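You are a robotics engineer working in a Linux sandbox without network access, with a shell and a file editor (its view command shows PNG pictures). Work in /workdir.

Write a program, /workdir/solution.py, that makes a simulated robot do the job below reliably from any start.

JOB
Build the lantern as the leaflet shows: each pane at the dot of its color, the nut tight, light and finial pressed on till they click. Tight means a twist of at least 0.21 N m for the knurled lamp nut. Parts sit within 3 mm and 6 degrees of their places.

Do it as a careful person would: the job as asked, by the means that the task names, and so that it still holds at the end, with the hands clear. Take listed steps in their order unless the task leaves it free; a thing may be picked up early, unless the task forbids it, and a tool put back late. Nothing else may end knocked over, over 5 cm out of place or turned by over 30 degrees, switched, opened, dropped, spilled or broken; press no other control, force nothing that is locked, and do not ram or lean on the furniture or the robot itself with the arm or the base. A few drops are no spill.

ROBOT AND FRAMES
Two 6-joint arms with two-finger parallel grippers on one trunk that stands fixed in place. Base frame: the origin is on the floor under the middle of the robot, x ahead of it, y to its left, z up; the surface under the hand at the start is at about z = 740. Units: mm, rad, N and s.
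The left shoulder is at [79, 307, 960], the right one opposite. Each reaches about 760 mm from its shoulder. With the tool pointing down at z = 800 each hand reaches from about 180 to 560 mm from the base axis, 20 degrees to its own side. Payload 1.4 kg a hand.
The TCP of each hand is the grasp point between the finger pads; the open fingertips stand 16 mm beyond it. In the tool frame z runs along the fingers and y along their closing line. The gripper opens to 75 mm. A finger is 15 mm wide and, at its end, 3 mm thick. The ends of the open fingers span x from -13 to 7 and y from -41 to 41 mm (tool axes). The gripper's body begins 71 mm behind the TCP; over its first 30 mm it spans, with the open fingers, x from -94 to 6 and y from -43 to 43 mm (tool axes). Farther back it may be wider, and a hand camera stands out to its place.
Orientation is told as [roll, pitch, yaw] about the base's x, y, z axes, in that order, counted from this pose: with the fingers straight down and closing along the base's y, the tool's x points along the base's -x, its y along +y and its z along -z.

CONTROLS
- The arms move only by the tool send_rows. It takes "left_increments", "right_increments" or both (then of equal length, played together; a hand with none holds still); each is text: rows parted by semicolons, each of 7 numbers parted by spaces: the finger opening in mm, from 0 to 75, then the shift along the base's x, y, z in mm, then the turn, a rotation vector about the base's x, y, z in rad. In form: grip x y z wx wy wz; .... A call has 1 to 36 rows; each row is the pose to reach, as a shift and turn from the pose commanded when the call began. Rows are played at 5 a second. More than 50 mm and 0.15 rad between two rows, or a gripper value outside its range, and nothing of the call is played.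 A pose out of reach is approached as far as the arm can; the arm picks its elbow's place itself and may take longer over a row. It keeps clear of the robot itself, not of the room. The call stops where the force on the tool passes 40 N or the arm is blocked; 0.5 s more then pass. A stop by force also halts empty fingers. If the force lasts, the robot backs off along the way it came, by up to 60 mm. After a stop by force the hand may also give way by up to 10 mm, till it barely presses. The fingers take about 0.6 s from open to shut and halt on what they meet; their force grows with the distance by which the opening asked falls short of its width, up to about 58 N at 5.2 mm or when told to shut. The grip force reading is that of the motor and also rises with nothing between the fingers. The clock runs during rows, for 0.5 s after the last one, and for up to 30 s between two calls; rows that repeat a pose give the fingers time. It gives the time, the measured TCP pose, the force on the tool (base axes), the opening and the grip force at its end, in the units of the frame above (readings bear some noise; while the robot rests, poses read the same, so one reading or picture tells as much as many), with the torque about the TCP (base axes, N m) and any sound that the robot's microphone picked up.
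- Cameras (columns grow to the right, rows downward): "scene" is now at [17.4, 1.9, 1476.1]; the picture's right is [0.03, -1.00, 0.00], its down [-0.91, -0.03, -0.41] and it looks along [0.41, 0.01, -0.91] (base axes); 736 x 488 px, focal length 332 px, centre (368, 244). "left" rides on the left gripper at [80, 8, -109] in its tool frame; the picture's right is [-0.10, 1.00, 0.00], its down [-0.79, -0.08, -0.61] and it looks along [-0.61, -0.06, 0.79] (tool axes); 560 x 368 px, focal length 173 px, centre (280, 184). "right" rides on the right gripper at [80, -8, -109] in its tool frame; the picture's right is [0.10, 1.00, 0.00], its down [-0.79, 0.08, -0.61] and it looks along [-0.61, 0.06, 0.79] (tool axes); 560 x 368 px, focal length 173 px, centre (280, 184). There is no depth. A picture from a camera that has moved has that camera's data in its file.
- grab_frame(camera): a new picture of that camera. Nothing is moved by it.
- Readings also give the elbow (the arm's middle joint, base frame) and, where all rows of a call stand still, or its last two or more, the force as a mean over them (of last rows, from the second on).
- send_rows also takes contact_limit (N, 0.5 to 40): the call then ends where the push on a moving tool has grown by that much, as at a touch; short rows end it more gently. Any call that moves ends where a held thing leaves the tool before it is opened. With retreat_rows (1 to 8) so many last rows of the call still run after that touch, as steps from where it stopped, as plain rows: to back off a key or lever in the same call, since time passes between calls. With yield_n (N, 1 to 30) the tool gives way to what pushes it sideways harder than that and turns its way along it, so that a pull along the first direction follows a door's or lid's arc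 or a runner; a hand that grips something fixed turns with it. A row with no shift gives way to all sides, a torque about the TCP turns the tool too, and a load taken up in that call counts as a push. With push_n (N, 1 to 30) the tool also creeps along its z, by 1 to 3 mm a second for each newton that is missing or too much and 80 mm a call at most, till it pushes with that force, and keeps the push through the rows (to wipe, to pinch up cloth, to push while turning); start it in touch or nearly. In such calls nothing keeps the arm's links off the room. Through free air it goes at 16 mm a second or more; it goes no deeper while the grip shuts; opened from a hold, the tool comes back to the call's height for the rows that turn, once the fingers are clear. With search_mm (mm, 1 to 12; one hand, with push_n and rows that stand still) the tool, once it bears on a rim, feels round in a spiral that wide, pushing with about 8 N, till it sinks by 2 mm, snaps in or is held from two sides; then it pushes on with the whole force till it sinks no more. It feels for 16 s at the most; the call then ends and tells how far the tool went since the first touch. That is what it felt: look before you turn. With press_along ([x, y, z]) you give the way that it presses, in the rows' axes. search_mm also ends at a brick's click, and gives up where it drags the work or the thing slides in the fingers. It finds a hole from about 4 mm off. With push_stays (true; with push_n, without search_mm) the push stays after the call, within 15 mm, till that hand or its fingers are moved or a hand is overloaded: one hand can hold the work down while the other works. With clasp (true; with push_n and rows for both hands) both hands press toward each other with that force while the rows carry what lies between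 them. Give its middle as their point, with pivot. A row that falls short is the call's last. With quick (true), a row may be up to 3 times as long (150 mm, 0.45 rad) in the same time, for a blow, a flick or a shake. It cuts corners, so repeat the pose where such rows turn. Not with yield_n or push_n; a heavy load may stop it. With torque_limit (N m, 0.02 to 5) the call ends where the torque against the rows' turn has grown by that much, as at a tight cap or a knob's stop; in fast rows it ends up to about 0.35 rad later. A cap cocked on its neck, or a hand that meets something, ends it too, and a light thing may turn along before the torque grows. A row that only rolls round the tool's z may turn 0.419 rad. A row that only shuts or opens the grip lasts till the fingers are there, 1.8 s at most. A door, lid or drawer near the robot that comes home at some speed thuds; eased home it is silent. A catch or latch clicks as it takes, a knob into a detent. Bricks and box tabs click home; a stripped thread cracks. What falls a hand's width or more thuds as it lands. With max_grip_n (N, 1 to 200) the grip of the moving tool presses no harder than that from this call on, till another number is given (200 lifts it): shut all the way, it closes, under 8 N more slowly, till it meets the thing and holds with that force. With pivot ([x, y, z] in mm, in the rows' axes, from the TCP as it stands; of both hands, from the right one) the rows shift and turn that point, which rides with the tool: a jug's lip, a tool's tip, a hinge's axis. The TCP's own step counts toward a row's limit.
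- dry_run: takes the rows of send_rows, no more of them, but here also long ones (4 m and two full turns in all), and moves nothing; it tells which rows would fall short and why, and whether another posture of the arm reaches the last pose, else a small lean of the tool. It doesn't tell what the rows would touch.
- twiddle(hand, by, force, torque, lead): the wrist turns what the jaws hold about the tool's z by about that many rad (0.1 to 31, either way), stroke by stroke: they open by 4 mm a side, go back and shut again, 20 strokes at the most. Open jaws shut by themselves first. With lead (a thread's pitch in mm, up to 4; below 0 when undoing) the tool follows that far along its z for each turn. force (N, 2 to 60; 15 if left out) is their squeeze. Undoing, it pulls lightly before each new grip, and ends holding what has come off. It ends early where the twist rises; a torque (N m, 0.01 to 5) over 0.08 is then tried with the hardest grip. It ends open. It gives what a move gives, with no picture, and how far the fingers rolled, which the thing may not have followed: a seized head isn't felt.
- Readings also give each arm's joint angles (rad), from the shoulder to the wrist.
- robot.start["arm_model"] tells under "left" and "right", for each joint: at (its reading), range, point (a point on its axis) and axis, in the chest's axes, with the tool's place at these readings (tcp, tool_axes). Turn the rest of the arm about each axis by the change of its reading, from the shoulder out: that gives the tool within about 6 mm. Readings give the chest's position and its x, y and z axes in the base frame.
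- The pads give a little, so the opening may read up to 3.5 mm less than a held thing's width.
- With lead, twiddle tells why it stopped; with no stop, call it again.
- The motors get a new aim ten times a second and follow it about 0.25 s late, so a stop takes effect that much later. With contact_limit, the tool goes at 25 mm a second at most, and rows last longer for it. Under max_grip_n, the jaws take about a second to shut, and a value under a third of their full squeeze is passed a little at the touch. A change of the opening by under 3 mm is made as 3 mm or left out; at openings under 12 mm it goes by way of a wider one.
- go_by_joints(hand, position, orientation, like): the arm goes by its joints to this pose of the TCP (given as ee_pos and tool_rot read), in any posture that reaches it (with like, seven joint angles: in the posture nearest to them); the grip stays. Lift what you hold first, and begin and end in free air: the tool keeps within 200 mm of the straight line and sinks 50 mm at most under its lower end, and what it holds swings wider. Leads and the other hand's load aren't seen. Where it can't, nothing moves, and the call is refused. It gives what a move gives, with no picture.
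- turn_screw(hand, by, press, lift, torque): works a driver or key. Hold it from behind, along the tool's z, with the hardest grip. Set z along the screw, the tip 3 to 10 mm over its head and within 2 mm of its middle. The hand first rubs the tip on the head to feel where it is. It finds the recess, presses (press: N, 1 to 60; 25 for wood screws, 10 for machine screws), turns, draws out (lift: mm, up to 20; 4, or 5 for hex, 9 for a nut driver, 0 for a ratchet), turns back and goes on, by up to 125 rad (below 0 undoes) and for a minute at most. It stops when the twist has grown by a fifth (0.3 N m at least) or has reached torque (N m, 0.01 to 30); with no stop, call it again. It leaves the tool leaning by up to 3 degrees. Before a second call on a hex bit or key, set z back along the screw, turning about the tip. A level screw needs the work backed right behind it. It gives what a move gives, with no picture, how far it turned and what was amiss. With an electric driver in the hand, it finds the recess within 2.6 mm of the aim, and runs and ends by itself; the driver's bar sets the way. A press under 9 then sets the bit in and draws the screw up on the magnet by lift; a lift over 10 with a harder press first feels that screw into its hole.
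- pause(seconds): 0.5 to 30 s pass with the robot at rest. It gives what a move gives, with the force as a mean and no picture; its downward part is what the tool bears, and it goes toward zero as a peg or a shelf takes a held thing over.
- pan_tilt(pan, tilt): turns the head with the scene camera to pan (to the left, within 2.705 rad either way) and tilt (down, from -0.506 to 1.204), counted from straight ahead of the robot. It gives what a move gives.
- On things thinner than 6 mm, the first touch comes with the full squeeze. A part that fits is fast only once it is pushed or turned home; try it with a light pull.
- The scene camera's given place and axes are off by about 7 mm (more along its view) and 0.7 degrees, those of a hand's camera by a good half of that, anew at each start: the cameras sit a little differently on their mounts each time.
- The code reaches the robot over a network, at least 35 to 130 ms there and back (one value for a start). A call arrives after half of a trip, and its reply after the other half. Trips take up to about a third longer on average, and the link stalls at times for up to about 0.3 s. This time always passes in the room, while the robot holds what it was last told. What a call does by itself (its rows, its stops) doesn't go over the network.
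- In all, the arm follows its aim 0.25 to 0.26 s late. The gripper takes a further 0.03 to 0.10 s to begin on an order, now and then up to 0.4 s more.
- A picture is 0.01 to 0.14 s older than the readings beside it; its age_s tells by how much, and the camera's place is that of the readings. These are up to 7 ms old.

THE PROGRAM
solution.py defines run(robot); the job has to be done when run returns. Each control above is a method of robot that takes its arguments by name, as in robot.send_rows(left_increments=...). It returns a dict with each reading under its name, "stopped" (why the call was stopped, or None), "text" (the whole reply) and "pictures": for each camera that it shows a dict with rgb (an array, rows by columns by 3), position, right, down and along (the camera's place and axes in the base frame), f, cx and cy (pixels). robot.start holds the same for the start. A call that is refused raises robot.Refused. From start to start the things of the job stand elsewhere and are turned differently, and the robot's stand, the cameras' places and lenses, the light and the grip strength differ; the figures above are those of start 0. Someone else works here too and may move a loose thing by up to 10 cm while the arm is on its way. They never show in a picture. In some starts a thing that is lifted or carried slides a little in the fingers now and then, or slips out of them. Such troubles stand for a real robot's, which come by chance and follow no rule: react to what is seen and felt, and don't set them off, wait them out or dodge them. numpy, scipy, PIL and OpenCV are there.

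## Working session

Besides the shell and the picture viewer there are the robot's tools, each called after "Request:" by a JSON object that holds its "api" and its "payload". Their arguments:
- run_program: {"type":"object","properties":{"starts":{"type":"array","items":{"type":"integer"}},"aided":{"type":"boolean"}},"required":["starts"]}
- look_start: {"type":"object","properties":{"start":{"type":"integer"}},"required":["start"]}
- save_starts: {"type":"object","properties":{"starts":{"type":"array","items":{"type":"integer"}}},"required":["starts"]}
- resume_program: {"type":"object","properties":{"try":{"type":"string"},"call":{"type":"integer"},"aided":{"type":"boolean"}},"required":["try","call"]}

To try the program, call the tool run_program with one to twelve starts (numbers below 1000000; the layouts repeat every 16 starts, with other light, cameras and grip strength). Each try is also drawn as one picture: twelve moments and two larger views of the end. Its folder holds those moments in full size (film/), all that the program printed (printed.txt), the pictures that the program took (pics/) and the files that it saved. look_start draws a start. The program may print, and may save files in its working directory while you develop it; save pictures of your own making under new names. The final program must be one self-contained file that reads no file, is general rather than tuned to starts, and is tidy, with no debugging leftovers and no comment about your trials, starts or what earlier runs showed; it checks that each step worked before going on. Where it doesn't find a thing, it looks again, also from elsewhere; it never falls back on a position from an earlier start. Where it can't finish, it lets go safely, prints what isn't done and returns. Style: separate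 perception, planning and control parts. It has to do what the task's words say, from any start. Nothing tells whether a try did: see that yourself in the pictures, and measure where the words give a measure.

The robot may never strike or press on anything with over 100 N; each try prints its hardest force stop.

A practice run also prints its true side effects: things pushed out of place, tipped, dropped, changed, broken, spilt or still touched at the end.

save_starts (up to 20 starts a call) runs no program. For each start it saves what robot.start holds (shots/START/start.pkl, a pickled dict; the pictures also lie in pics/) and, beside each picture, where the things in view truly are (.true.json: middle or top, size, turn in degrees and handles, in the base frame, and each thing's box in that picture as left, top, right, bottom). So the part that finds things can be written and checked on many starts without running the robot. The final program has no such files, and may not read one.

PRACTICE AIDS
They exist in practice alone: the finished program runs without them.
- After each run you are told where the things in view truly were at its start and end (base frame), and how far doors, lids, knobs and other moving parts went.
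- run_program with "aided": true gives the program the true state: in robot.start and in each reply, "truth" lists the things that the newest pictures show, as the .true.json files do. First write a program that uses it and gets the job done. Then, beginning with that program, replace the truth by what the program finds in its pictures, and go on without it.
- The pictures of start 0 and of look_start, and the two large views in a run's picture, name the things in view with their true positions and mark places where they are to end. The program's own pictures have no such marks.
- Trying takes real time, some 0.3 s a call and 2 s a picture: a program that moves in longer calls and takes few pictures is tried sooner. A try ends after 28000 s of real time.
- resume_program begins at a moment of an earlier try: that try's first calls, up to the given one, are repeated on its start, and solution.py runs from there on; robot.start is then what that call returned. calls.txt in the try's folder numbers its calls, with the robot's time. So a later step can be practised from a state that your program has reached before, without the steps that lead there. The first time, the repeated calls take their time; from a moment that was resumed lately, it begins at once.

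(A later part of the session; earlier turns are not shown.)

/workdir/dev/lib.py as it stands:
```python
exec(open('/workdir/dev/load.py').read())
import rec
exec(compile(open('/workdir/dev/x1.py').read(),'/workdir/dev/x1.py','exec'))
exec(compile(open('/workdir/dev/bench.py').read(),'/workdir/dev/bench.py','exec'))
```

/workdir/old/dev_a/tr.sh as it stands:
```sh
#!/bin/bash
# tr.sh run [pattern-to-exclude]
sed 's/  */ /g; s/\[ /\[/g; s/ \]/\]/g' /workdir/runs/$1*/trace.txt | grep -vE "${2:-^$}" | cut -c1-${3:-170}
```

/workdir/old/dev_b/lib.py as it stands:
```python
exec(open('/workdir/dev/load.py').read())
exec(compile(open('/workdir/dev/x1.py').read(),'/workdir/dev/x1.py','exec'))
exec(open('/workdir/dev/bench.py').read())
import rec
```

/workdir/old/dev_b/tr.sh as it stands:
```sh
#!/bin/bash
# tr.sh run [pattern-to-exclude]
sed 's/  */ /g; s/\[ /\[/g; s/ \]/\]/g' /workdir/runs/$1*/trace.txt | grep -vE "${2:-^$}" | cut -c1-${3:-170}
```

Request:
{"api": "run_program", "payload": {"starts": [0,1,2,4,5,8,9,10,11,12,13,14]}}

```text
start 0: the program ran to its end; ended at 428 s after 268 calls; force stops 0; side effects: none; picture: runs/028_start0/film.png
truly, at the start (base frame, mm): diffuser tube middle [516.0, -374.0, 770.0], turned 14.0 degrees; lantern post middle [415.0, 251.0, 807.0], turned -75.0 degrees; lantern post middle [427.0, 204.0, 807.0], turned -75.0 degrees; lantern post middle [439.0, 158.0, 807.0], turned -75.0 degrees; lantern post middle [461.0, 263.0, 807.0], turned -75.0 degrees; lantern post middle [473.0, 217.0, 807.0], turned -75.0 degrees; lantern post middle [486.0, 170.0, 807.0], turned -75.0 degrees; red resin pane middle [437.0, -234.0, 793.0], turned 12.0 degrees; orange resin pane middle [416.0, -134.0, 793.0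], turned 12.0 degrees; yellow resin pane middle [452.0, -300.0, 793.0], turned 12.0 degrees; green resin pane middle [430.0, -200.0, 793.0], turned 12.0 degrees; blue resin pane middle [445.0, -267.0, 793.0], turned 12.0 degrees; purple resin pane middle [423.0, -167.0, 793.0], turned 12.0 degrees; lantern roof middle [257.0, 257.0, 751.0], turned -31.0 degrees; roof cap middle [239.0, -102.0, 745.0], turned -145.0 degrees; resin bead middle [402.0, -376.0, 749.0], turned -157.0 degrees
truly, at the end (base frame, mm): diffuser tube middle [366.0, 10.0, 810.0], turned 60.0 degrees; lantern post middle [415.0, 251.0, 807.0], turned -75.0 degrees; lantern post middle [427.0, 204.0, 807.0], turned -75.0 degrees; lantern post middle [439.0, 158.0, 807.0], turned -75.0 degrees; lantern post middle [461.0, 263.0, 807.0], turned -75.0 degrees; lantern post middle [473.0, 217.0, 807.0], turned -75.0 degrees; lantern post middle [486.0, 170.0, 807.0], turned -75.0 degrees; red resin pane middle [437.0, -234.0, 793.0], turned 12.0 degrees; orange resin pane middle [416.0, -134.0, 793.0], turned 12.0 degrees; yellow resin pane middle [452.0, -300.0, 793.0], turned 12.0 degrees; green resin pane middle [430.0, -200.0, 793.0], turned 12.0 degrees; blue resin pane middle [445.0, -267.0, 793.0], turned 12.0 degrees; purple resin pane middle [423.0, -167.0, 793.0], turned 12.0 degrees; lantern roof middle [257.0, 257.0, 751.0], turned -31.0 degrees; roof cap middle [239.0, -102.0, 745.0], turned -145.0 degrees; resin bead middle [366.0, 10.0, 912.0], turned -113.0 degrees
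done: light
done: tube
trouble: the bead does not go in
done: bead
trouble: an arm was held up: stopped in row 19 (right hand): the arm was blocked (arm near the robot's body); the commanded pose is now the measured one
trouble: an arm was held up: out of reach
trouble: an arm was held up: out of reach
Traceback (most recent call last):
  File "solution.py", line 10, in run
    job.build()
    ~~~~~~~~~^^
  File "/workdir/dev/p9_job.py", line 27, in build
    self.persist(lambda: self.fill(places))
    ~~~~~~~~~~~~^^^^^^^^^^^^^^^^^^^^^^^^^^^
  File "/workdir/dev/p9_job.py", line 43, in persist
    raise Trouble("too many troubles at one step")
lib.Trouble: too many troubles at one step
not done: finial, tightening the nut

start 1: the program ran to its end; ended at 576 s after 367 calls; force stops 0; side effects: none; picture: runs/028_start1/film.png
truly, at the start (base frame, mm): diffuser tube middle [473.0, -449.0, 770.0], turned -84.0 degrees; lantern post middle [475.0, 232.0, 807.0], turned -87.0 degrees; lantern post middle [478.0, 184.0, 807.0], turned -87.0 degrees; lantern post middle [481.0, 136.0, 807.0], turned -87.0 degrees; lantern post middle [523.0, 235.0, 807.0], turned -87.0 degrees; lantern post middle [526.0, 187.0, 807.0], turned -87.0 degrees; lantern post middle [529.0, 139.0, 807.0], turned -87.0 degrees; red resin pane middle [483.0, -275.0, 793.0], turned 0.0 degrees; orange resin pane middle [482.0, -173.0, 793.0], turned 0.0 degrees; yellow resin pane middle [483.0, -343.0, 793.0], turned 0.0 degrees; green resin pane middle [483.0, -241.0, 793.0], turned 0.0 degrees; blue resin pane middle [483.0, -309.0, 793.0], turned 0.0 degrees; purple resin pane middle [482.0, -207.0, 793.0], turned 0.0 degrees; lantern roof middle [329.0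, 199.0, 751.0], turned -18.0 degrees; roof cap middle [586.0, -361.0, 745.0], turned 127.0 degrees; resin bead middle [277.0, -59.0, 749.0], turned 76.0 degrees
truly, at the end (base frame, mm): diffuser tube middle [417.0, -40.0, 810.0], turned -46.0 degrees; lantern post middle [475.0, 232.0, 807.0], turned -87.0 degrees; lantern post middle [478.0, 184.0, 807.0], turned -87.0 degrees; lantern post middle [481.0, 136.0, 807.0], turned -87.0 degrees; lantern post middle [523.0, 235.0, 807.0], turned -87.0 degrees; lantern post middle [526.0, 187.0, 807.0], turned -87.0 degrees; lantern post middle [529.0, 139.0, 807.0], turned -87.0 degrees; red resin pane middle [483.0, -275.0, 793.0], turned 0.0 degrees; orange resin pane middle [482.0, -173.0, 793.0], turned 0.0 degrees; yellow resin pane middle [483.0, -343.0, 793.0], turned 0.0 degrees; green resin pane middle [483.0, -241.0, 793.0], turned 0.0 degrees; blue resin pane middle [483.0, -309.0, 793.0], turned 0.0 degrees; purple resin pane middle [482.0, -207.0, 793.0], turned 0.0 degrees; lantern roof middle [329.0, 199.0, 751.0], turned -18.0 degrees; roof cap middle [586.0, -361.0, 745.0], turned 127.0 degrees; resin bead middle [416.0, -41.0, 912.0], turned 59.0 degrees
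done: light
done: tube
trouble: the bead does not go in
trouble: the bead does not go in
trouble: the bead does not go in
Traceback (most recent call last):
  File "solution.py", line 10, in run
    job.build()
    ~~~~~~~~~^^
  File "/workdir/dev/p9_job.py", line 27, in build
    self.persist(lambda: self.fill(places))
    ~~~~~~~~~~~~^^^^^^^^^^^^^^^^^^^^^^^^^^^
  File "/workdir/dev/p9_job.py", line 43, in persist
    raise Trouble("too many troubles at one step")
lib.Trouble: too many troubles at one step
not done: bead, finial, tightening the nut

start 2: the program ran to its end; ended at 663 s after 441 calls; force stops 0; side effects: none; picture: runs/028_start2/film.png
truly, at the start (base frame, mm): diffuser tube middle [236.0, -234.0, 770.0], turned -177.0 degrees; lantern post middle [491.0, 266.0, 807.0], turned -98.0 degrees; lantern post middle [484.0, 218.0, 807.0], turned -98.0 degrees; lantern post middle [476.0, 171.0, 807.0], turned -98.0 degrees; lantern post middle [538.0, 259.0, 807.0], turned -98.0 degrees; lantern post middle [531.0, 211.0, 807.0], turned -98.0 degrees; lantern post middle [524.0, 164.0, 807.0], turned -98.0 degrees; red resin pane middle [452.0, -266.0, 793.0], turned 19.0 degrees; orange resin pane middle [420.0, -170.0, 793.0], turned 19.0 degrees; yellow resin pane middle [474.0, -330.0, 793.0], turned 19.0 degrees; green resin pane middle [442.0, -234.0, 793.0], turned 19.0 degrees; blue resin pane middle [463.0, -298.0, 793.0], turned 19.0 degrees; purple resin pane middle [431.0, -202.0, 793.0], turned 19.0 degrees; lantern roof middle [319.0, 281.0, 751.0], turned 162.0 degrees; roof cap middle [591.0, 22.0, 745.0], turned 167.0 degrees; resin bead middle [370.0, -415.0, 749.0], turned 154.0 degrees
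truly, at the end (base frame, mm): diffuser tube middle [416.0, 10.0, 810.0], turned -105.0 degrees; lantern post middle [491.0, 266.0, 807.0], turned -98.0 degrees; lantern post middle [484.0, 218.0, 807.0], turned -98.0 degrees; lantern post middle [476.0, 171.0, 807.0], turned -98.0 degrees; lantern post middle [538.0, 259.0, 807.0], turned -98.0 degrees; lantern post middle [531.0, 211.0, 807.0], turned -98.0 degrees; lantern post middle [524.0, 164.0, 807.0], turned -98.0 degrees; red resin pane middle [452.0, -266.0, 793.0], turned 19.0 degrees; orange resin pane middle [420.0, -170.0, 793.0], turned 19.0 degrees; yellow resin pane middle [474.0, -330.0, 793.0], turned 19.0 degrees; green resin pane middle [442.0, -234.0, 793.0], turned 19.0 degrees; blue resin pane middle [463.0, -298.0, 793.0], turned 19.0 degrees; purple resin pane middle [431.0, -202.0, 793.0], turned 19.0 degrees; lantern roof middle [319.0, 281.0, 751.0], turned 162.0 degrees; roof cap middle [591.0, 22.0, 745.0], turned 167.0 degrees; resin bead middle [415.0, 10.0, 912.0], turned -164.0 degrees
done: light
trouble: an arm was held up: out of reach
done: tube
trouble: the bead does not go in
trouble: the bead does not go in
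trouble: the bead does not go in
Traceback (most recent call last):
  File "solution.py", line 10, in run
    job.build()
    ~~~~~~~~~^^
  File "/workdir/dev/p9_job.py", line 27, in build
    self.persist(lambda: self.fill(places))
    ~~~~~~~~~~~~^^^^^^^^^^^^^^^^^^^^^^^^^^^
  File "/workdir/dev/p9_job.py", line 43, in persist
    raise Trouble("too many troubles at one step")
lib.Trouble: too many troubles at one step
not done: bead, finial, tightening the nut

start 4: the program ran to its end; ended at 639 s after 369 calls; force stops 0; side effects: none; picture: runs/028_start4/film.png
truly, at the start (base frame, mm): diffuser tube middle [591.0, 133.0, 770.0], turned -160.0 degrees; lantern post middle [543.0, 358.0, 807.0], turned -125.0 degrees; lantern post middle [515.0, 319.0, 807.0], turned -125.0 degrees; lantern post middle [488.0, 280.0, 807.0], turned -125.0 degrees; lantern post middle [582.0, 331.0, 807.0], turned -125.0 degrees; lantern post middle [555.0, 292.0, 807.0], turned -125.0 degrees; lantern post middle [527.0, 252.0, 807.0], turned -125.0 degrees; red resin pane middle [502.0, -149.0, 793.0], turned 1.0 degrees; orange resin pane middle [500.0, -48.0, 793.0], turned 1.0 degrees; yellow resin pane middle [504.0, -217.0, 793.0], turned 1.0 degrees; green resin pane middle [501.0, -115.0, 793.0], turned 1.0 degrees; blue resin pane middle [503.0, -183.0, 793.0], turned 1.0 degrees; purple resin pane middle [500.0, -82.0, 793.0], turned 1.0 degrees; lantern roof middle [350.0, 362.0, 751.0], turned -175.0 degrees; roof cap middle [369.0, -280.0, 745.0], turned 77.0 degrees; resin bead middle [233.0, -187.0, 749.0], turned -109.0 degrees
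truly, at the end (base frame, mm): diffuser tube middle [422.0, 108.0, 810.0], turned -172.0 degrees; lantern post middle [543.0, 358.0, 807.0], turned -125.0 degrees; lantern post middle [515.0, 319.0, 807.0], turned -125.0 degrees; lantern post middle [488.0, 280.0, 807.0], turned -125.0 degrees; lantern post middle [582.0, 331.0, 807.0], turned -125.0 degrees; lantern post middle [555.0, 292.0, 807.0], turned -125.0 degrees; lantern post middle [527.0, 252.0, 807.0], turned -125.0 degrees; red resin pane middle [502.0, -149.0, 793.0], turned 1.0 degrees; orange resin pane middle [500.0, -48.0, 793.0], turned 1.0 degrees; yellow resin pane middle [504.0, -217.0, 793.0], turned 1.0 degrees; green resin pane middle [501.0, -115.0, 793.0], turned 1.0 degrees; blue resin pane middle [503.0, -183.0, 793.0], turned 1.0 degrees; purple resin pane middle [500.0, -82.0, 793.0], turned 1.0 degrees; lantern roof middle [350.0, 362.0, 751.0], turned -175.0 degrees; roof cap middle [369.0, -280.0, 745.0], turned 77.0 degrees; resin bead middle [422.0, 107.0, 912.0], turned -60.0 degrees
trouble: the light does not go in
trouble: the light is not where it was
done: light
done: tube
trouble: the bead does not go in
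done: bead
trouble: an arm was held up: out of reach
trouble: an arm was held up: out of reach
trouble: an arm was held up: out of reach
Traceback (most recent call last):
  File "solution.py", line 10, in run
    job.build()
    ~~~~~~~~~^^
  File "/workdir/dev/p9_job.py", line 27, in build
    self.persist(lambda: self.fill(places))
    ~~~~~~~~~~~~^^^^^^^^^^^^^^^^^^^^^^^^^^^
  File "/workdir/dev/p9_job.py", line 43, in persist
    raise Trouble("too many troubles at one step")
lib.Trouble: too many troubles at one step
not done: finial, tightening the nut

start 5: the program ran to its end; ended at 494 s after 323 calls; force stops 0; side effects: none; picture: runs/028_start5/film.png
truly, at the start (base frame, mm): diffuser tube middle [574.0, -101.0, 770.0], turned -59.0 degrees; lantern post middle [541.0, 192.0, 807.0], turned -88.0 degrees; lantern post middle [543.0, 144.0, 807.0], turned -88.0 degrees; lantern post middle [545.0, 96.0, 807.0], turned -88.0 degrees; lantern post middle [588.0, 194.0, 807.0], turned -88.0 degrees; lantern post middle [590.0, 146.0, 807.0], turned -88.0 degrees; lantern post middle [592.0, 98.0, 807.0], turned -88.0 degrees; red resin pane middle [520.0, -265.0, 793.0], turned 4.0 degrees; orange resin pane middle [514.0, -163.0, 793.0], turned 4.0 degrees; yellow resin pane middle [525.0, -333.0, 793.0], turned 4.0 degrees; green resin pane middle [518.0, -231.0, 793.0], turned 4.0 degrees; blue resin pane middle [523.0, -299.0, 793.0], turned 4.0 degrees; purple resin pane middle [516.0, -197.0, 793.0], turned 4.0 degrees; lantern roof middle [342.0, 292.0, 751.0], turned 21.0 degrees; roof cap middle [282.0, -360.0, 745.0], turned -90.0 degrees; resin bead middle [291.0, -141.0, 749.0], turned -10.0 degrees
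truly, at the end (base frame, mm): diffuser tube middle [416.0, 11.0, 810.0], turned -17.0 degrees; lantern post middle [541.0, 192.0, 807.0], turned -88.0 degrees; lantern post middle [543.0, 144.0, 807.0], turned -88.0 degrees; lantern post middle [545.0, 96.0, 807.0], turned -88.0 degrees; lantern post middle [588.0, 194.0, 807.0], turned -88.0 degrees; lantern post middle [590.0, 146.0, 807.0], turned -88.0 degrees; lantern post middle [592.0, 98.0, 807.0], turned -88.0 degrees; red resin pane middle [520.0, -265.0, 793.0], turned 4.0 degrees; orange resin pane middle [514.0, -163.0, 793.0], turned 4.0 degrees; yellow resin pane middle [525.0, -333.0, 793.0], turned 4.0 degrees; green resin pane middle [518.0, -231.0, 793.0], turned 4.0 degrees; blue resin pane middle [523.0, -299.0, 793.0], turned 4.0 degrees; purple resin pane middle [516.0, -197.0, 793.0], turned 4.0 degrees; lantern roof middle [342.0, 292.0, 751.0], turned 21.0 degrees; roof cap middle [282.0, -360.0, 745.0], turned -90.0 degrees; resin bead middle [416.0, 10.0, 912.0], turned -19.0 degrees
done: light
done: tube
trouble: the bead does not go in
trouble: the bead does not go in
trouble: the bead does not go in
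Traceback (most recent call last):
  File "solution.py", line 10, in run
    job.build()
    ~~~~~~~~~^^
  File "/workdir/dev/p9_job.py", line 27, in build
    self.persist(lambda: self.fill(places))
    ~~~~~~~~~~~~^^^^^^^^^^^^^^^^^^^^^^^^^^^
  File "/workdir/dev/p9_job.py", line 43, in persist
    raise Trouble("too many troubles at one step")
lib.Trouble: too many troubles at one step
not done: bead, finial, tightening the nut

start 8: the program ran to its end; ended at 836 s after 493 calls; force stops 0; side effects: none; picture: runs/028_start8/film.png
truly, at the start (base frame, mm): diffuser tube middle [262.0, -131.0, 770.0], turned -43.0 degrees; lantern post middle [524.0, 339.0, 807.0], turned -103.0 degrees; lantern post middle [513.0, 292.0, 807.0], turned -103.0 degrees; lantern post middle [502.0, 245.0, 807.0], turned -103.0 degrees; lantern post middle [571.0, 328.0, 807.0], turned -103.0 degrees; lantern post middle [560.0, 281.0, 807.0], turned -103.0 degrees; lantern post middle [549.0, 234.0, 807.0], turned -103.0 degrees; red resin pane middle [441.0, -237.0, 793.0], turned 2.0 degrees; orange resin pane middle [438.0, -135.0, 793.0], turned 2.0 degrees; yellow resin pane middle [443.0, -305.0, 793.0], turned 2.0 degrees; green resin pane middle [440.0, -203.0, 793.0], turned 2.0 degrees; blue resin pane middle [442.0, -271.0, 793.0], turned 2.0 degrees; purple resin pane middle [439.0, -169.0, 793.0], turned 2.0 degrees; lantern roof middle [331.0, 303.0, 751.0], turned -128.0 degrees; roof cap middle [627.0, -200.0, 745.0], turned -39.0 degrees; resin bead middle [292.0, 124.0, 749.0], turned 146.0 degrees
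truly, at the end (base frame, mm): diffuser tube middle [421.0, 57.0, 810.0], turned 0.0 degrees; lantern post middle [524.0, 339.0, 807.0], turned -103.0 degrees; lantern post middle [513.0, 292.0, 807.0], turned -103.0 degrees; lantern post middle [502.0, 245.0, 807.0], turned -103.0 degrees; lantern post middle [571.0, 328.0, 807.0], turned -103.0 degrees; lantern post middle [560.0, 281.0, 807.0], turned -103.0 degrees; lantern post middle [549.0, 234.0, 807.0], turned -103.0 degrees; red resin pane middle [441.0, -237.0, 793.0], turned 2.0 degrees; orange resin pane middle [438.0, -135.0, 793.0], turned 2.0 degrees; yellow resin pane middle [443.0, -305.0, 793.0], turned 2.0 degrees; green resin pane middle [440.0, -203.0, 793.0], turned 2.0 degrees; blue resin pane middle [442.0, -271.0, 793.0], turned 2.0 degrees; purple resin pane middle [439.0, -169.0, 793.0], turned 2.0 degrees; lantern roof middle [331.0, 303.0, 751.0], turned -128.0 degrees; roof cap middle [627.0, -200.0, 745.0], turned -39.0 degrees; resin bead middle [421.0, 57.0, 912.0], turned 153.0 degrees
trouble: the light does not go in
done: light
done: tube
trouble: the bead does not go in
trouble: the bead does not go in
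trouble: the bead does not go in
Traceback (most recent call last):
  File "solution.py", line 10, in run
    job.build()
    ~~~~~~~~~^^
  File "/workdir/dev/p9_job.py", line 27, in build
    self.persist(lambda: self.fill(places))
    ~~~~~~~~~~~~^^^^^^^^^^^^^^^^^^^^^^^^^^^
  File "/workdir/dev/p9_job.py", line 43, in persist
    raise Trouble("too many troubles at one step")
lib.Trouble: too many troubles at one step
not done: bead, finial, tightening the nut

start 9: the program ran to its end; ended at 660 s after 386 calls; force stops 0; side effects: none; picture: runs/028_start9/film.png
truly, at the start (base frame, mm): diffuser tube middle [600.0, -141.0, 770.0], turned -160.0 degrees; lantern post middle [480.0, 268.0, 807.0], turned -105.0 degrees; lantern post middle [468.0, 222.0, 807.0], turned -105.0 degrees; lantern post middle [455.0, 175.0, 807.0], turned -105.0 degrees; lantern post middle [526.0, 256.0, 807.0], turned -105.0 degrees; lantern post middle [514.0, 210.0, 807.0], turned -105.0 degrees; lantern post middle [502.0, 163.0, 807.0], turned -105.0 degrees; red resin pane middle [495.0, -302.0, 793.0], turned 0.0 degrees; orange resin pane middle [495.0, -200.0, 793.0], turned 0.0 degrees; yellow resin pane middle [495.0, -370.0, 793.0], turned 0.0 degrees; green resin pane middle [495.0, -268.0, 793.0], turned 0.0 degrees; blue resin pane middle [495.0, -336.0, 793.0], turned 0.0 degrees; purple resin pane middle [495.0, -234.0, 793.0], turned 0.0 degrees; lantern roof middle [317.0, 225.0, 751.0], turned -81.0 degrees; roof cap middle [402.0, -215.0, 745.0], turned 62.0 degrees; resin bead middle [341.0, -221.0, 749.0], turned 55.0 degrees
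truly, at the end (base frame, mm): diffuser tube middle [422.0, -26.0, 810.0], turned -111.0 degrees; lantern post middle [480.0, 268.0, 807.0], turned -105.0 degrees; lantern post middle [468.0, 222.0, 807.0], turned -105.0 degrees; lantern post middle [455.0, 175.0, 807.0], turned -105.0 degrees; lantern post middle [526.0, 256.0, 807.0], turned -105.0 degrees; lantern post middle [514.0, 210.0, 807.0], turned -105.0 degrees; lantern post middle [502.0, 163.0, 807.0], turned -105.0 degrees; red resin pane middle [495.0, -302.0, 793.0], turned 0.0 degrees; orange resin pane middle [495.0, -200.0, 793.0], turned 0.0 degrees; yellow resin pane middle [495.0, -370.0, 793.0], turned 0.0 degrees; green resin pane middle [495.0, -268.0, 793.0], turned 0.0 degrees; blue resin pane middle [495.0, -336.0, 793.0], turned 0.0 degrees; purple resin pane middle [495.0, -234.0, 793.0], turned 0.0 degrees; lantern roof middle [317.0, 225.0, 751.0], turned -81.0 degrees; roof cap middle [402.0, -215.0, 745.0], turned 62.0 degrees; resin bead middle [421.0, -26.0, 912.0], turned 160.0 degrees
done: light
done: tube
trouble: the bead does not go in
done: bead
trouble: the finial is nowhere to be seen
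trouble: the finial is nowhere to be seen
trouble: the base is not where it was
Traceback (most recent call last):
  File "solution.py", line 10, in run
    job.build()
    ~~~~~~~~~^^
  File "/workdir/dev/p9_job.py", line 27, in build
    self.persist(lambda: self.fill(places))
    ~~~~~~~~~~~~^^^^^^^^^^^^^^^^^^^^^^^^^^^
  File "/workdir/dev/p9_job.py", line 43, in persist
    raise Trouble("too many troubles at one step")
lib.Trouble: too many troubles at one step
not done: finial, tightening the nut

start 10: the program ran to its end; ended at 122 s after 70 calls; force stops 0; side effects: none; picture: runs/028_start10/film.png
truly, at the start (base frame, mm): diffuser tube middle [200.0, -137.0, 770.0], turned 112.0 degrees; lantern post middle [473.0, 183.0, 807.0], turned -115.0 degrees; lantern post middle [452.0, 140.0, 807.0], turned -115.0 degrees; lantern post middle [432.0, 96.0, 807.0], turned -115.0 degrees; lantern post middle [516.0, 163.0, 807.0], turned -115.0 degrees; lantern post middle [496.0, 119.0, 807.0], turned -115.0 degrees; lantern post middle [475.0, 76.0, 807.0], turned -115.0 degrees; red resin pane middle [504.0, -329.0, 793.0], turned 12.0 degrees; orange resin pane middle [482.0, -229.0, 793.0], turned 12.0 degrees; yellow resin pane middle [518.0, -396.0, 793.0], turned 12.0 degrees; green resin pane middle [497.0, -296.0, 793.0], turned 12.0 degrees; blue resin pane middle [511.0, -362.0, 793.0], turned 12.0 degrees; purple resin pane middle [489.0, -263.0, 793.0], turned 12.0 degrees; lantern roof middle [301.0, 263.0, 751.0], turned -86.0 degrees; roof cap middle [188.0, -348.0, 745.0], turned 111.0 degrees; resin bead middle [276.0, -436.0, 749.0], turned 15.0 degrees
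truly, at the end (base frame, mm): diffuser tube middle [200.0, -137.0, 770.0], turned 112.0 degrees; lantern post middle [473.0, 183.0, 807.0], turned -115.0 degrees; lantern post middle [452.0, 140.0, 807.0], turned -115.0 degrees; lantern post middle [432.0, 96.0, 807.0], turned -115.0 degrees; lantern post middle [516.0, 163.0, 807.0], turned -115.0 degrees; lantern post middle [496.0, 119.0, 807.0], turned -115.0 degrees; lantern post middle [475.0, 76.0, 807.0], turned -115.0 degrees; red resin pane middle [504.0, -329.0, 793.0], turned 12.0 degrees; orange resin pane middle [482.0, -229.0, 793.0], turned 12.0 degrees; yellow resin pane middle [518.0, -396.0, 793.0], turned 12.0 degrees; green resin pane middle [497.0, -296.0, 793.0], turned 12.0 degrees; blue resin pane middle [511.0, -362.0, 793.0], turned 12.0 degrees; purple resin pane middle [489.0, -263.0, 793.0], turned 12.0 degrees; lantern roof middle [301.0, 263.0, 751.0], turned -86.0 degrees; roof cap middle [188.0, -348.0, 745.0], turned 111.0 degrees; resin bead middle [276.0, -436.0, 749.0], turned 15.0 degrees
Traceback (most recent call last):
  File "solution.py", line 8, in run
    job.prepare()
    ~~~~~~~~~~~^^
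  File "/workdir/dev/p9_job.py", line 22, in prepare
    self.steps = leaflet_steps(self.scout.survey())
                               ~~~~~~~~~~~~~~~~~^^
  File "/workdir/dev/p8_skills.py", line 90, in survey
    self.look_for(group, rests=1)
    ~~~~~~~~~~~~~^^^^^^^^^^^^^^^^
  File "/workdir/dev/p8_skills.py", line 221, in look_for
    raise Trouble(f"the {thing.kind} is nowhere to be seen")
lib.Trouble: the cap is nowhere to be seen
not done: everything

start 11: the program ran to its end; ended at 110 s after 58 calls; force stops 0; side effects: none; picture: runs/028_start11/film.png
truly, at the start (base frame, mm): diffuser tube middle [296.0, 39.0, 770.0], turned -24.0 degrees; lantern post middle [491.0, 360.0, 807.0], turned -77.0 degrees; lantern post middle [501.0, 313.0, 807.0], turned -77.0 degrees; lantern post middle [512.0, 266.0, 807.0], turned -77.0 degrees; lantern post middle [537.0, 370.0, 807.0], turned -77.0 degrees; lantern post middle [548.0, 323.0, 807.0], turned -77.0 degrees; lantern post middle [559.0, 277.0, 807.0], turned -77.0 degrees; red resin pane middle [526.0, -182.0, 793.0], turned 9.0 degrees; orange resin pane middle [511.0, -81.0, 793.0], turned 9.0 degrees; yellow resin pane middle [536.0, -249.0, 793.0], turned 9.0 degrees; green resin pane middle [521.0, -148.0, 793.0], turned 9.0 degrees; blue resin pane middle [531.0, -215.0, 793.0], turned 9.0 degrees; purple resin pane middle [516.0, -114.0, 793.0], turned 9.0 degrees; lantern roof middle [330.0, 353.0, 751.0], turned 20.0 degrees; roof cap middle [646.0, -122.0, 745.0], turned 47.0 degrees; resin bead middle [301.0, 180.0, 749.0], turned -14.0 degrees
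truly, at the end (base frame, mm): diffuser tube middle [296.0, 39.0, 770.0], turned -24.0 degrees; lantern post middle [491.0, 360.0, 807.0], turned -77.0 degrees; lantern post middle [501.0, 313.0, 807.0], turned -77.0 degrees; lantern post middle [512.0, 266.0, 807.0], turned -77.0 degrees; lantern post middle [537.0, 370.0, 807.0], turned -77.0 degrees; lantern post middle [548.0, 323.0, 807.0], turned -77.0 degrees; lantern post middle [559.0, 277.0, 807.0], turned -77.0 degrees; red resin pane middle [526.0, -182.0, 793.0], turned 9.0 degrees; orange resin pane middle [511.0, -81.0, 793.0], turned 9.0 degrees; yellow resin pane middle [536.0, -249.0, 793.0], turned 9.0 degrees; green resin pane middle [521.0, -148.0, 793.0], turned 9.0 degrees; blue resin pane middle [531.0, -215.0, 793.0], turned 9.0 degrees; purple resin pane middle [516.0, -114.0, 793.0], turned 9.0 degrees; lantern roof middle [330.0, 353.0, 751.0], turned 20.0 degrees; roof cap middle [646.0, -122.0, 745.0], turned 47.0 degrees; resin bead middle [301.0, 180.0, 749.0], turned -14.0 degrees
trouble: the light is not where it was
trouble: the light is not where it was
trouble: the light is not where it was
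Traceback (most recent call last):
  File "solution.py", line 10, in run
    job.build()
    ~~~~~~~~~^^
  File "/workdir/dev/p9_job.py", line 27, in build
    self.persist(lambda: self.fill(places))
    ~~~~~~~~~~~~^^^^^^^^^^^^^^^^^^^^^^^^^^^
  File "/workdir/dev/p9_job.py", line 43, in persist
    raise Trouble("too many troubles at one step")
lib.Trouble: too many troubles at one step
not done: light, tube, bead, finial, tightening the nut

start 12: the program ran to its end; ended at 563 s after 334 calls; force stops 0; side effects: none; picture: runs/028_start12/film.png
truly, at the start (base frame, mm): diffuser tube middle [387.0, -487.0, 770.0], turned -168.0 degrees; lantern post middle [541.0, 204.0, 807.0], turned -116.0 degrees; lantern post middle [519.0, 160.0, 807.0], turned -116.0 degrees; lantern post middle [498.0, 117.0, 807.0], turned -116.0 degrees; lantern post middle [584.0, 182.0, 807.0], turned -116.0 degrees; lantern post middle [562.0, 139.0, 807.0], turned -116.0 degrees; lantern post middle [541.0, 96.0, 807.0], turned -116.0 degrees; red resin pane middle [477.0, -393.0, 793.0], turned -11.0 degrees; orange resin pane middle [495.0, -292.0, 793.0], turned -11.0 degrees; yellow resin pane middle [464.0, -459.0, 793.0], turned -11.0 degrees; green resin pane middle [483.0, -359.0, 793.0], turned -11.0 degrees; blue resin pane middle [470.0, -426.0, 793.0], turned -11.0 degrees; purple resin pane middle [489.0, -326.0, 793.0], turned -11.0 degrees; lantern roof middle [341.0, 223.0, 751.0], turned -34.0 degrees; roof cap middle [344.0, -400.0, 745.0], turned 139.0 degrees; resin bead middle [655.0, -337.0, 749.0], turned 133.0 degrees
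truly, at the end (base frame, mm): diffuser tube middle [419.0, -77.0, 810.0], turned -78.0 degrees; lantern post middle [541.0, 204.0, 807.0], turned -116.0 degrees; lantern post middle [519.0, 160.0, 807.0], turned -116.0 degrees; lantern post middle [498.0, 117.0, 807.0], turned -116.0 degrees; lantern post middle [584.0, 182.0, 807.0], turned -116.0 degrees; lantern post middle [562.0, 139.0, 807.0], turned -116.0 degrees; lantern post middle [541.0, 96.0, 807.0], turned -116.0 degrees; red resin pane middle [477.0, -393.0, 793.0], turned -11.0 degrees; orange resin pane middle [495.0, -292.0, 793.0], turned -11.0 degrees; yellow resin pane middle [464.0, -459.0, 793.0], turned -11.0 degrees; green resin pane middle [483.0, -359.0, 793.0], turned -11.0 degrees; blue resin pane middle [470.0, -426.0, 793.0], turned -11.0 degrees; purple resin pane middle [489.0, -326.0, 793.0], turned -11.0 degrees; lantern roof middle [341.0, 223.0, 751.0], turned -34.0 degrees; roof cap middle [344.0, -400.0, 745.0], turned 139.0 degrees; resin bead middle [419.0, -77.0, 912.0], turned -119.0 degrees
trouble: the light does not go in
done: light
done: tube
done: bead
done: finial
not done: tightening the nut

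start 13: the program ran to its end; ended at 301 s after 165 calls; force stops 0; side effects: none; picture: runs/028_start13/film.png
truly, at the start (base frame, mm): diffuser tube middle [556.0, -291.0, 770.0], turned -149.0 degrees; lantern post middle [457.0, 369.0, 807.0], turned -118.0 degrees; lantern post middle [434.0, 326.0, 807.0], turned -118.0 degrees; lantern post middle [412.0, 284.0, 807.0], turned -118.0 degrees; lantern post middle [499.0, 346.0, 807.0], turned -118.0 degrees; lantern post middle [477.0, 304.0, 807.0], turned -118.0 degrees; lantern post middle [454.0, 261.0, 807.0], turned -118.0 degrees; red resin pane middle [459.0, -138.0, 793.0], turned -13.0 degrees; orange resin pane middle [483.0, -39.0, 793.0], turned -13.0 degrees; yellow resin pane middle [443.0, -204.0, 793.0], turned -13.0 degrees; green resin pane middle [467.0, -105.0, 793.0], turned -13.0 degrees; blue resin pane middle [451.0, -171.0, 793.0], turned -13.0 degrees; purple resin pane middle [475.0, -72.0, 793.0], turned -13.0 degrees; lantern roof middle [259.0, 399.0, 751.0], turned -1.0 degrees; roof cap middle [319.0, -49.0, 745.0], turned -177.0 degrees; resin bead middle [288.0, -154.0, 749.0], turned -56.0 degrees
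truly, at the end (base frame, mm): diffuser tube middle [366.0, 112.0, 811.0], turned -89.0 degrees; lantern post middle [457.0, 369.0, 807.0], turned -118.0 degrees; lantern post middle [434.0, 326.0, 807.0], turned -118.0 degrees; lantern post middle [412.0, 284.0, 807.0], turned -118.0 degrees; lantern post middle [499.0, 346.0, 807.0], turned -118.0 degrees; lantern post middle [477.0, 304.0, 807.0], turned -118.0 degrees; lantern post middle [454.0, 261.0, 807.0], turned -118.0 degrees; red resin pane middle [459.0, -138.0, 793.0], turned -13.0 degrees; orange resin pane middle [483.0, -39.0, 793.0], turned -13.0 degrees; yellow resin pane middle [443.0, -204.0, 793.0], turned -13.0 degrees; green resin pane middle [467.0, -105.0, 793.0], turned -13.0 degrees; blue resin pane middle [451.0, -171.0, 793.0], turned -13.0 degrees; purple resin pane middle [475.0, -72.0, 793.0], turned -13.0 degrees; lantern roof middle [259.0, 399.0, 751.0], turned -1.0 degrees; roof cap middle [319.0, -49.0, 745.0], turned -177.0 degrees; resin bead middle [366.0, 111.0, 912.0], turned -54.0 degrees
done: light
done: tube
done: bead
done: finial
not done: tightening the nut

start 14: the program ran to its end; ended at 598 s after 391 calls; force stops 0; side effects: none; picture: runs/028_start14/film.png
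truly, at the start (base frame, mm): diffuser tube middle [232.0, -269.0, 770.0], turned 32.0 degrees; lantern post middle [496.0, 345.0, 807.0], turned -97.0 degrees; lantern post middle [490.0, 297.0, 807.0], turned -97.0 degrees; lantern post middle [484.0, 249.0, 807.0], turned -97.0 degrees; lantern post middle [544.0, 339.0, 807.0], turned -97.0 degrees; lantern post middle [538.0, 291.0, 807.0], turned -97.0 degrees; lantern post middle [532.0, 243.0, 807.0], turned -97.0 degrees; red resin pane middle [538.0, -188.0, 793.0], turned -10.0 degrees; orange resin pane middle [556.0, -87.0, 793.0], turned -10.0 degrees; yellow resin pane middle [526.0, -255.0, 793.0], turned -10.0 degrees; green resin pane middle [544.0, -154.0, 793.0], turned -10.0 degrees; blue resin pane middle [532.0, -221.0, 793.0], turned -10.0 degrees; purple resin pane middle [550.0, -121.0, 793.0], turned -10.0 degrees; lantern roof middle [335.0, 391.0, 751.0], turned -15.0 degrees; roof cap middle [317.0, -363.0, 745.0], turned -87.0 degrees; resin bead middle [242.0, 204.0, 749.0], turned -29.0 degrees
truly, at the end (base frame, mm): diffuser tube middle [416.0, 60.0, 810.0], turned 100.0 degrees; lantern post middle [496.0, 345.0, 807.0], turned -97.0 degrees; lantern post middle [490.0, 297.0, 807.0], turned -97.0 degrees; lantern post middle [484.0, 249.0, 807.0], turned -97.0 degrees; lantern post middle [544.0, 339.0, 807.0], turned -97.0 degrees; lantern post middle [538.0, 291.0, 807.0], turned -97.0 degrees; lantern post middle [532.0, 243.0, 807.0], turned -97.0 degrees; red resin pane middle [538.0, -188.0, 793.0], turned -10.0 degrees; orange resin pane middle [556.0, -87.0, 793.0], turned -10.0 degrees; yellow resin pane middle [526.0, -255.0, 793.0], turned -10.0 degrees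; green resin pane middle [544.0, -154.0, 793.0], turned -10.0 degrees; blue resin pane middle [532.0, -221.0, 793.0], turned -10.0 degrees; purple resin pane middle [550.0, -121.0, 793.0], turned -10.0 degrees; lantern roof middle [335.0, 391.0, 751.0], turned -15.0 degrees; roof cap middle [317.0, -363.0, 745.0], turned -87.0 degrees; resin bead middle [416.0, 60.0, 912.0], turned 37.0 degrees
done: light
done: tube
trouble: the bead does not go in
trouble: the bead does not go in
trouble: the bead does not go in
Traceback (most recent call last):
  File "solution.py", line 10, in run
    job.build()
    ~~~~~~~~~^^
  File "/workdir/dev/p9_job.py", line 27, in build
    self.persist(lambda: self.fill(places))
    ~~~~~~~~~~~~^^^^^^^^^^^^^^^^^^^^^^^^^^^
  File "/workdir/dev/p9_job.py", line 43, in persist
    raise Trouble("too many troubles at one step")
lib.Trouble: too many troubles at one step
not done: bead, finial, tightening the nut
```

```bash
cd /workdir; ls; ls -la dev; wc -l dev/p*.py; cat dev/tr.sh; ls -dt */ | head; cat solution.py
```

```text
dev
mruns
old
pics
runs
shots
solution.py
start0
tmp
total 228
drwxr-xr-x  3 agent agent  4096 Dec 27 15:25 .
drwxr-xr-x 10 agent agent  4096 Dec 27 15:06 ..
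drwxr-xr-x  2 agent agent  4096 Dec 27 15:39 __pycache__
-rw-r--r--  1 agent agent  1402 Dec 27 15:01 bench.py
-rw-r--r--  1 agent agent   365 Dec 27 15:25 ed.py
-rw-r--r--  1 agent agent    29 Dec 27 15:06 events.py
-rw-r--r--  1 agent agent  4054 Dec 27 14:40 geo.py
-rw-r--r--  1 agent agent  1876 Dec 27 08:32 kin.py
-rw-r--r--  1 agent agent   213 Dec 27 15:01 lib.py
-rw-r--r--  1 agent agent   240 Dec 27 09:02 load.py
-rwxr-xr-x  1 agent agent   169 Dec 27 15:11 mall.sh
-rw-r--r--  1 agent agent 14240 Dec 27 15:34 mock.py
-rw-r--r--  1 agent agent  1007 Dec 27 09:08 mont.py
-rw-r--r--  1 agent agent  1014 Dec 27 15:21 mrun.py
-rw-r--r--  1 agent agent  8765 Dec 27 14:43 p1_geom.py
-rw-r--r--  1 agent agent 10932 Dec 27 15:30 p2_arm.py
-rw-r--r--  1 agent agent 10047 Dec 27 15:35 p3_vision.py
-rw-r--r--  1 agent agent  8925 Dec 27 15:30 p4_parts.py
-rw-r--r--  1 agent agent  8734 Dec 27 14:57 p5_see.py
-rw-r--r--  1 agent agent  9675 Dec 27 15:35 p5b_find.py
-rw-r--r--  1 agent agent 20817 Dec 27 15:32 p6_plan.py
-rw-r--r--  1 agent agent 10434 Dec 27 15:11 p7_control.py
-rw-r--r--  1 agent agent 25096 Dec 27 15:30 p8_skills.py
-rw-r--r--  1 agent agent  6173 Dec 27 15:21 p9_job.py
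-rw-r--r--  1 agent agent  1106 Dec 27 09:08 rec.py
-rw-r--r--  1 agent agent  2915 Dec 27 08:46 rig.py
-rwxr-xr-x  1 agent agent   205 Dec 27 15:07 tr.sh
-rw-r--r--  1 agent agent  2489 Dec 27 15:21 x1.py
   244 dev/p1_geom.py
   211 dev/p2_arm.py
   196 dev/p3_vision.py
   195 dev/p4_parts.py
   155 dev/p5_see.py
   187 dev/p5b_find.py
   409 dev/p6_plan.py
   223 dev/p7_control.py
   473 dev/p8_skills.py
   135 dev/p9_job.py
  2428 total
#!/bin/bash
# tr.sh run [pattern-to-exclude]
sed 's/  */ /g; s/\[ /\[/g; s/ \]/\]/g' $(ls -d /workdir/runs/$1*/trace.txt /workdir/mruns/$1*/trace.txt 2>/dev/null) | grep -vE "${2:-^$}" | cut -c1-${3:-170}
runs/
tmp/
dev/
mruns/
old/
shots/
pics/
start0/
import os, sys
os.environ['OMP_NUM_THREADS'] = os.environ['OPENBLAS_NUM_THREADS'] = '1'
sys.path.insert(0, '/workdir/dev')
from lib import *
def run(robot):
    robot = begin(robot); job = Job(robot); job.PATIENCE = 3
    try:
        job.prepare()
        job.steps = [job.steps[k] for k in (0, 1, 7, 8)]
        job.build()
    except Exception:
        note(traceback.format_exc()); traceback.print_exc(file=sys.stdout)
    job.finish()
```

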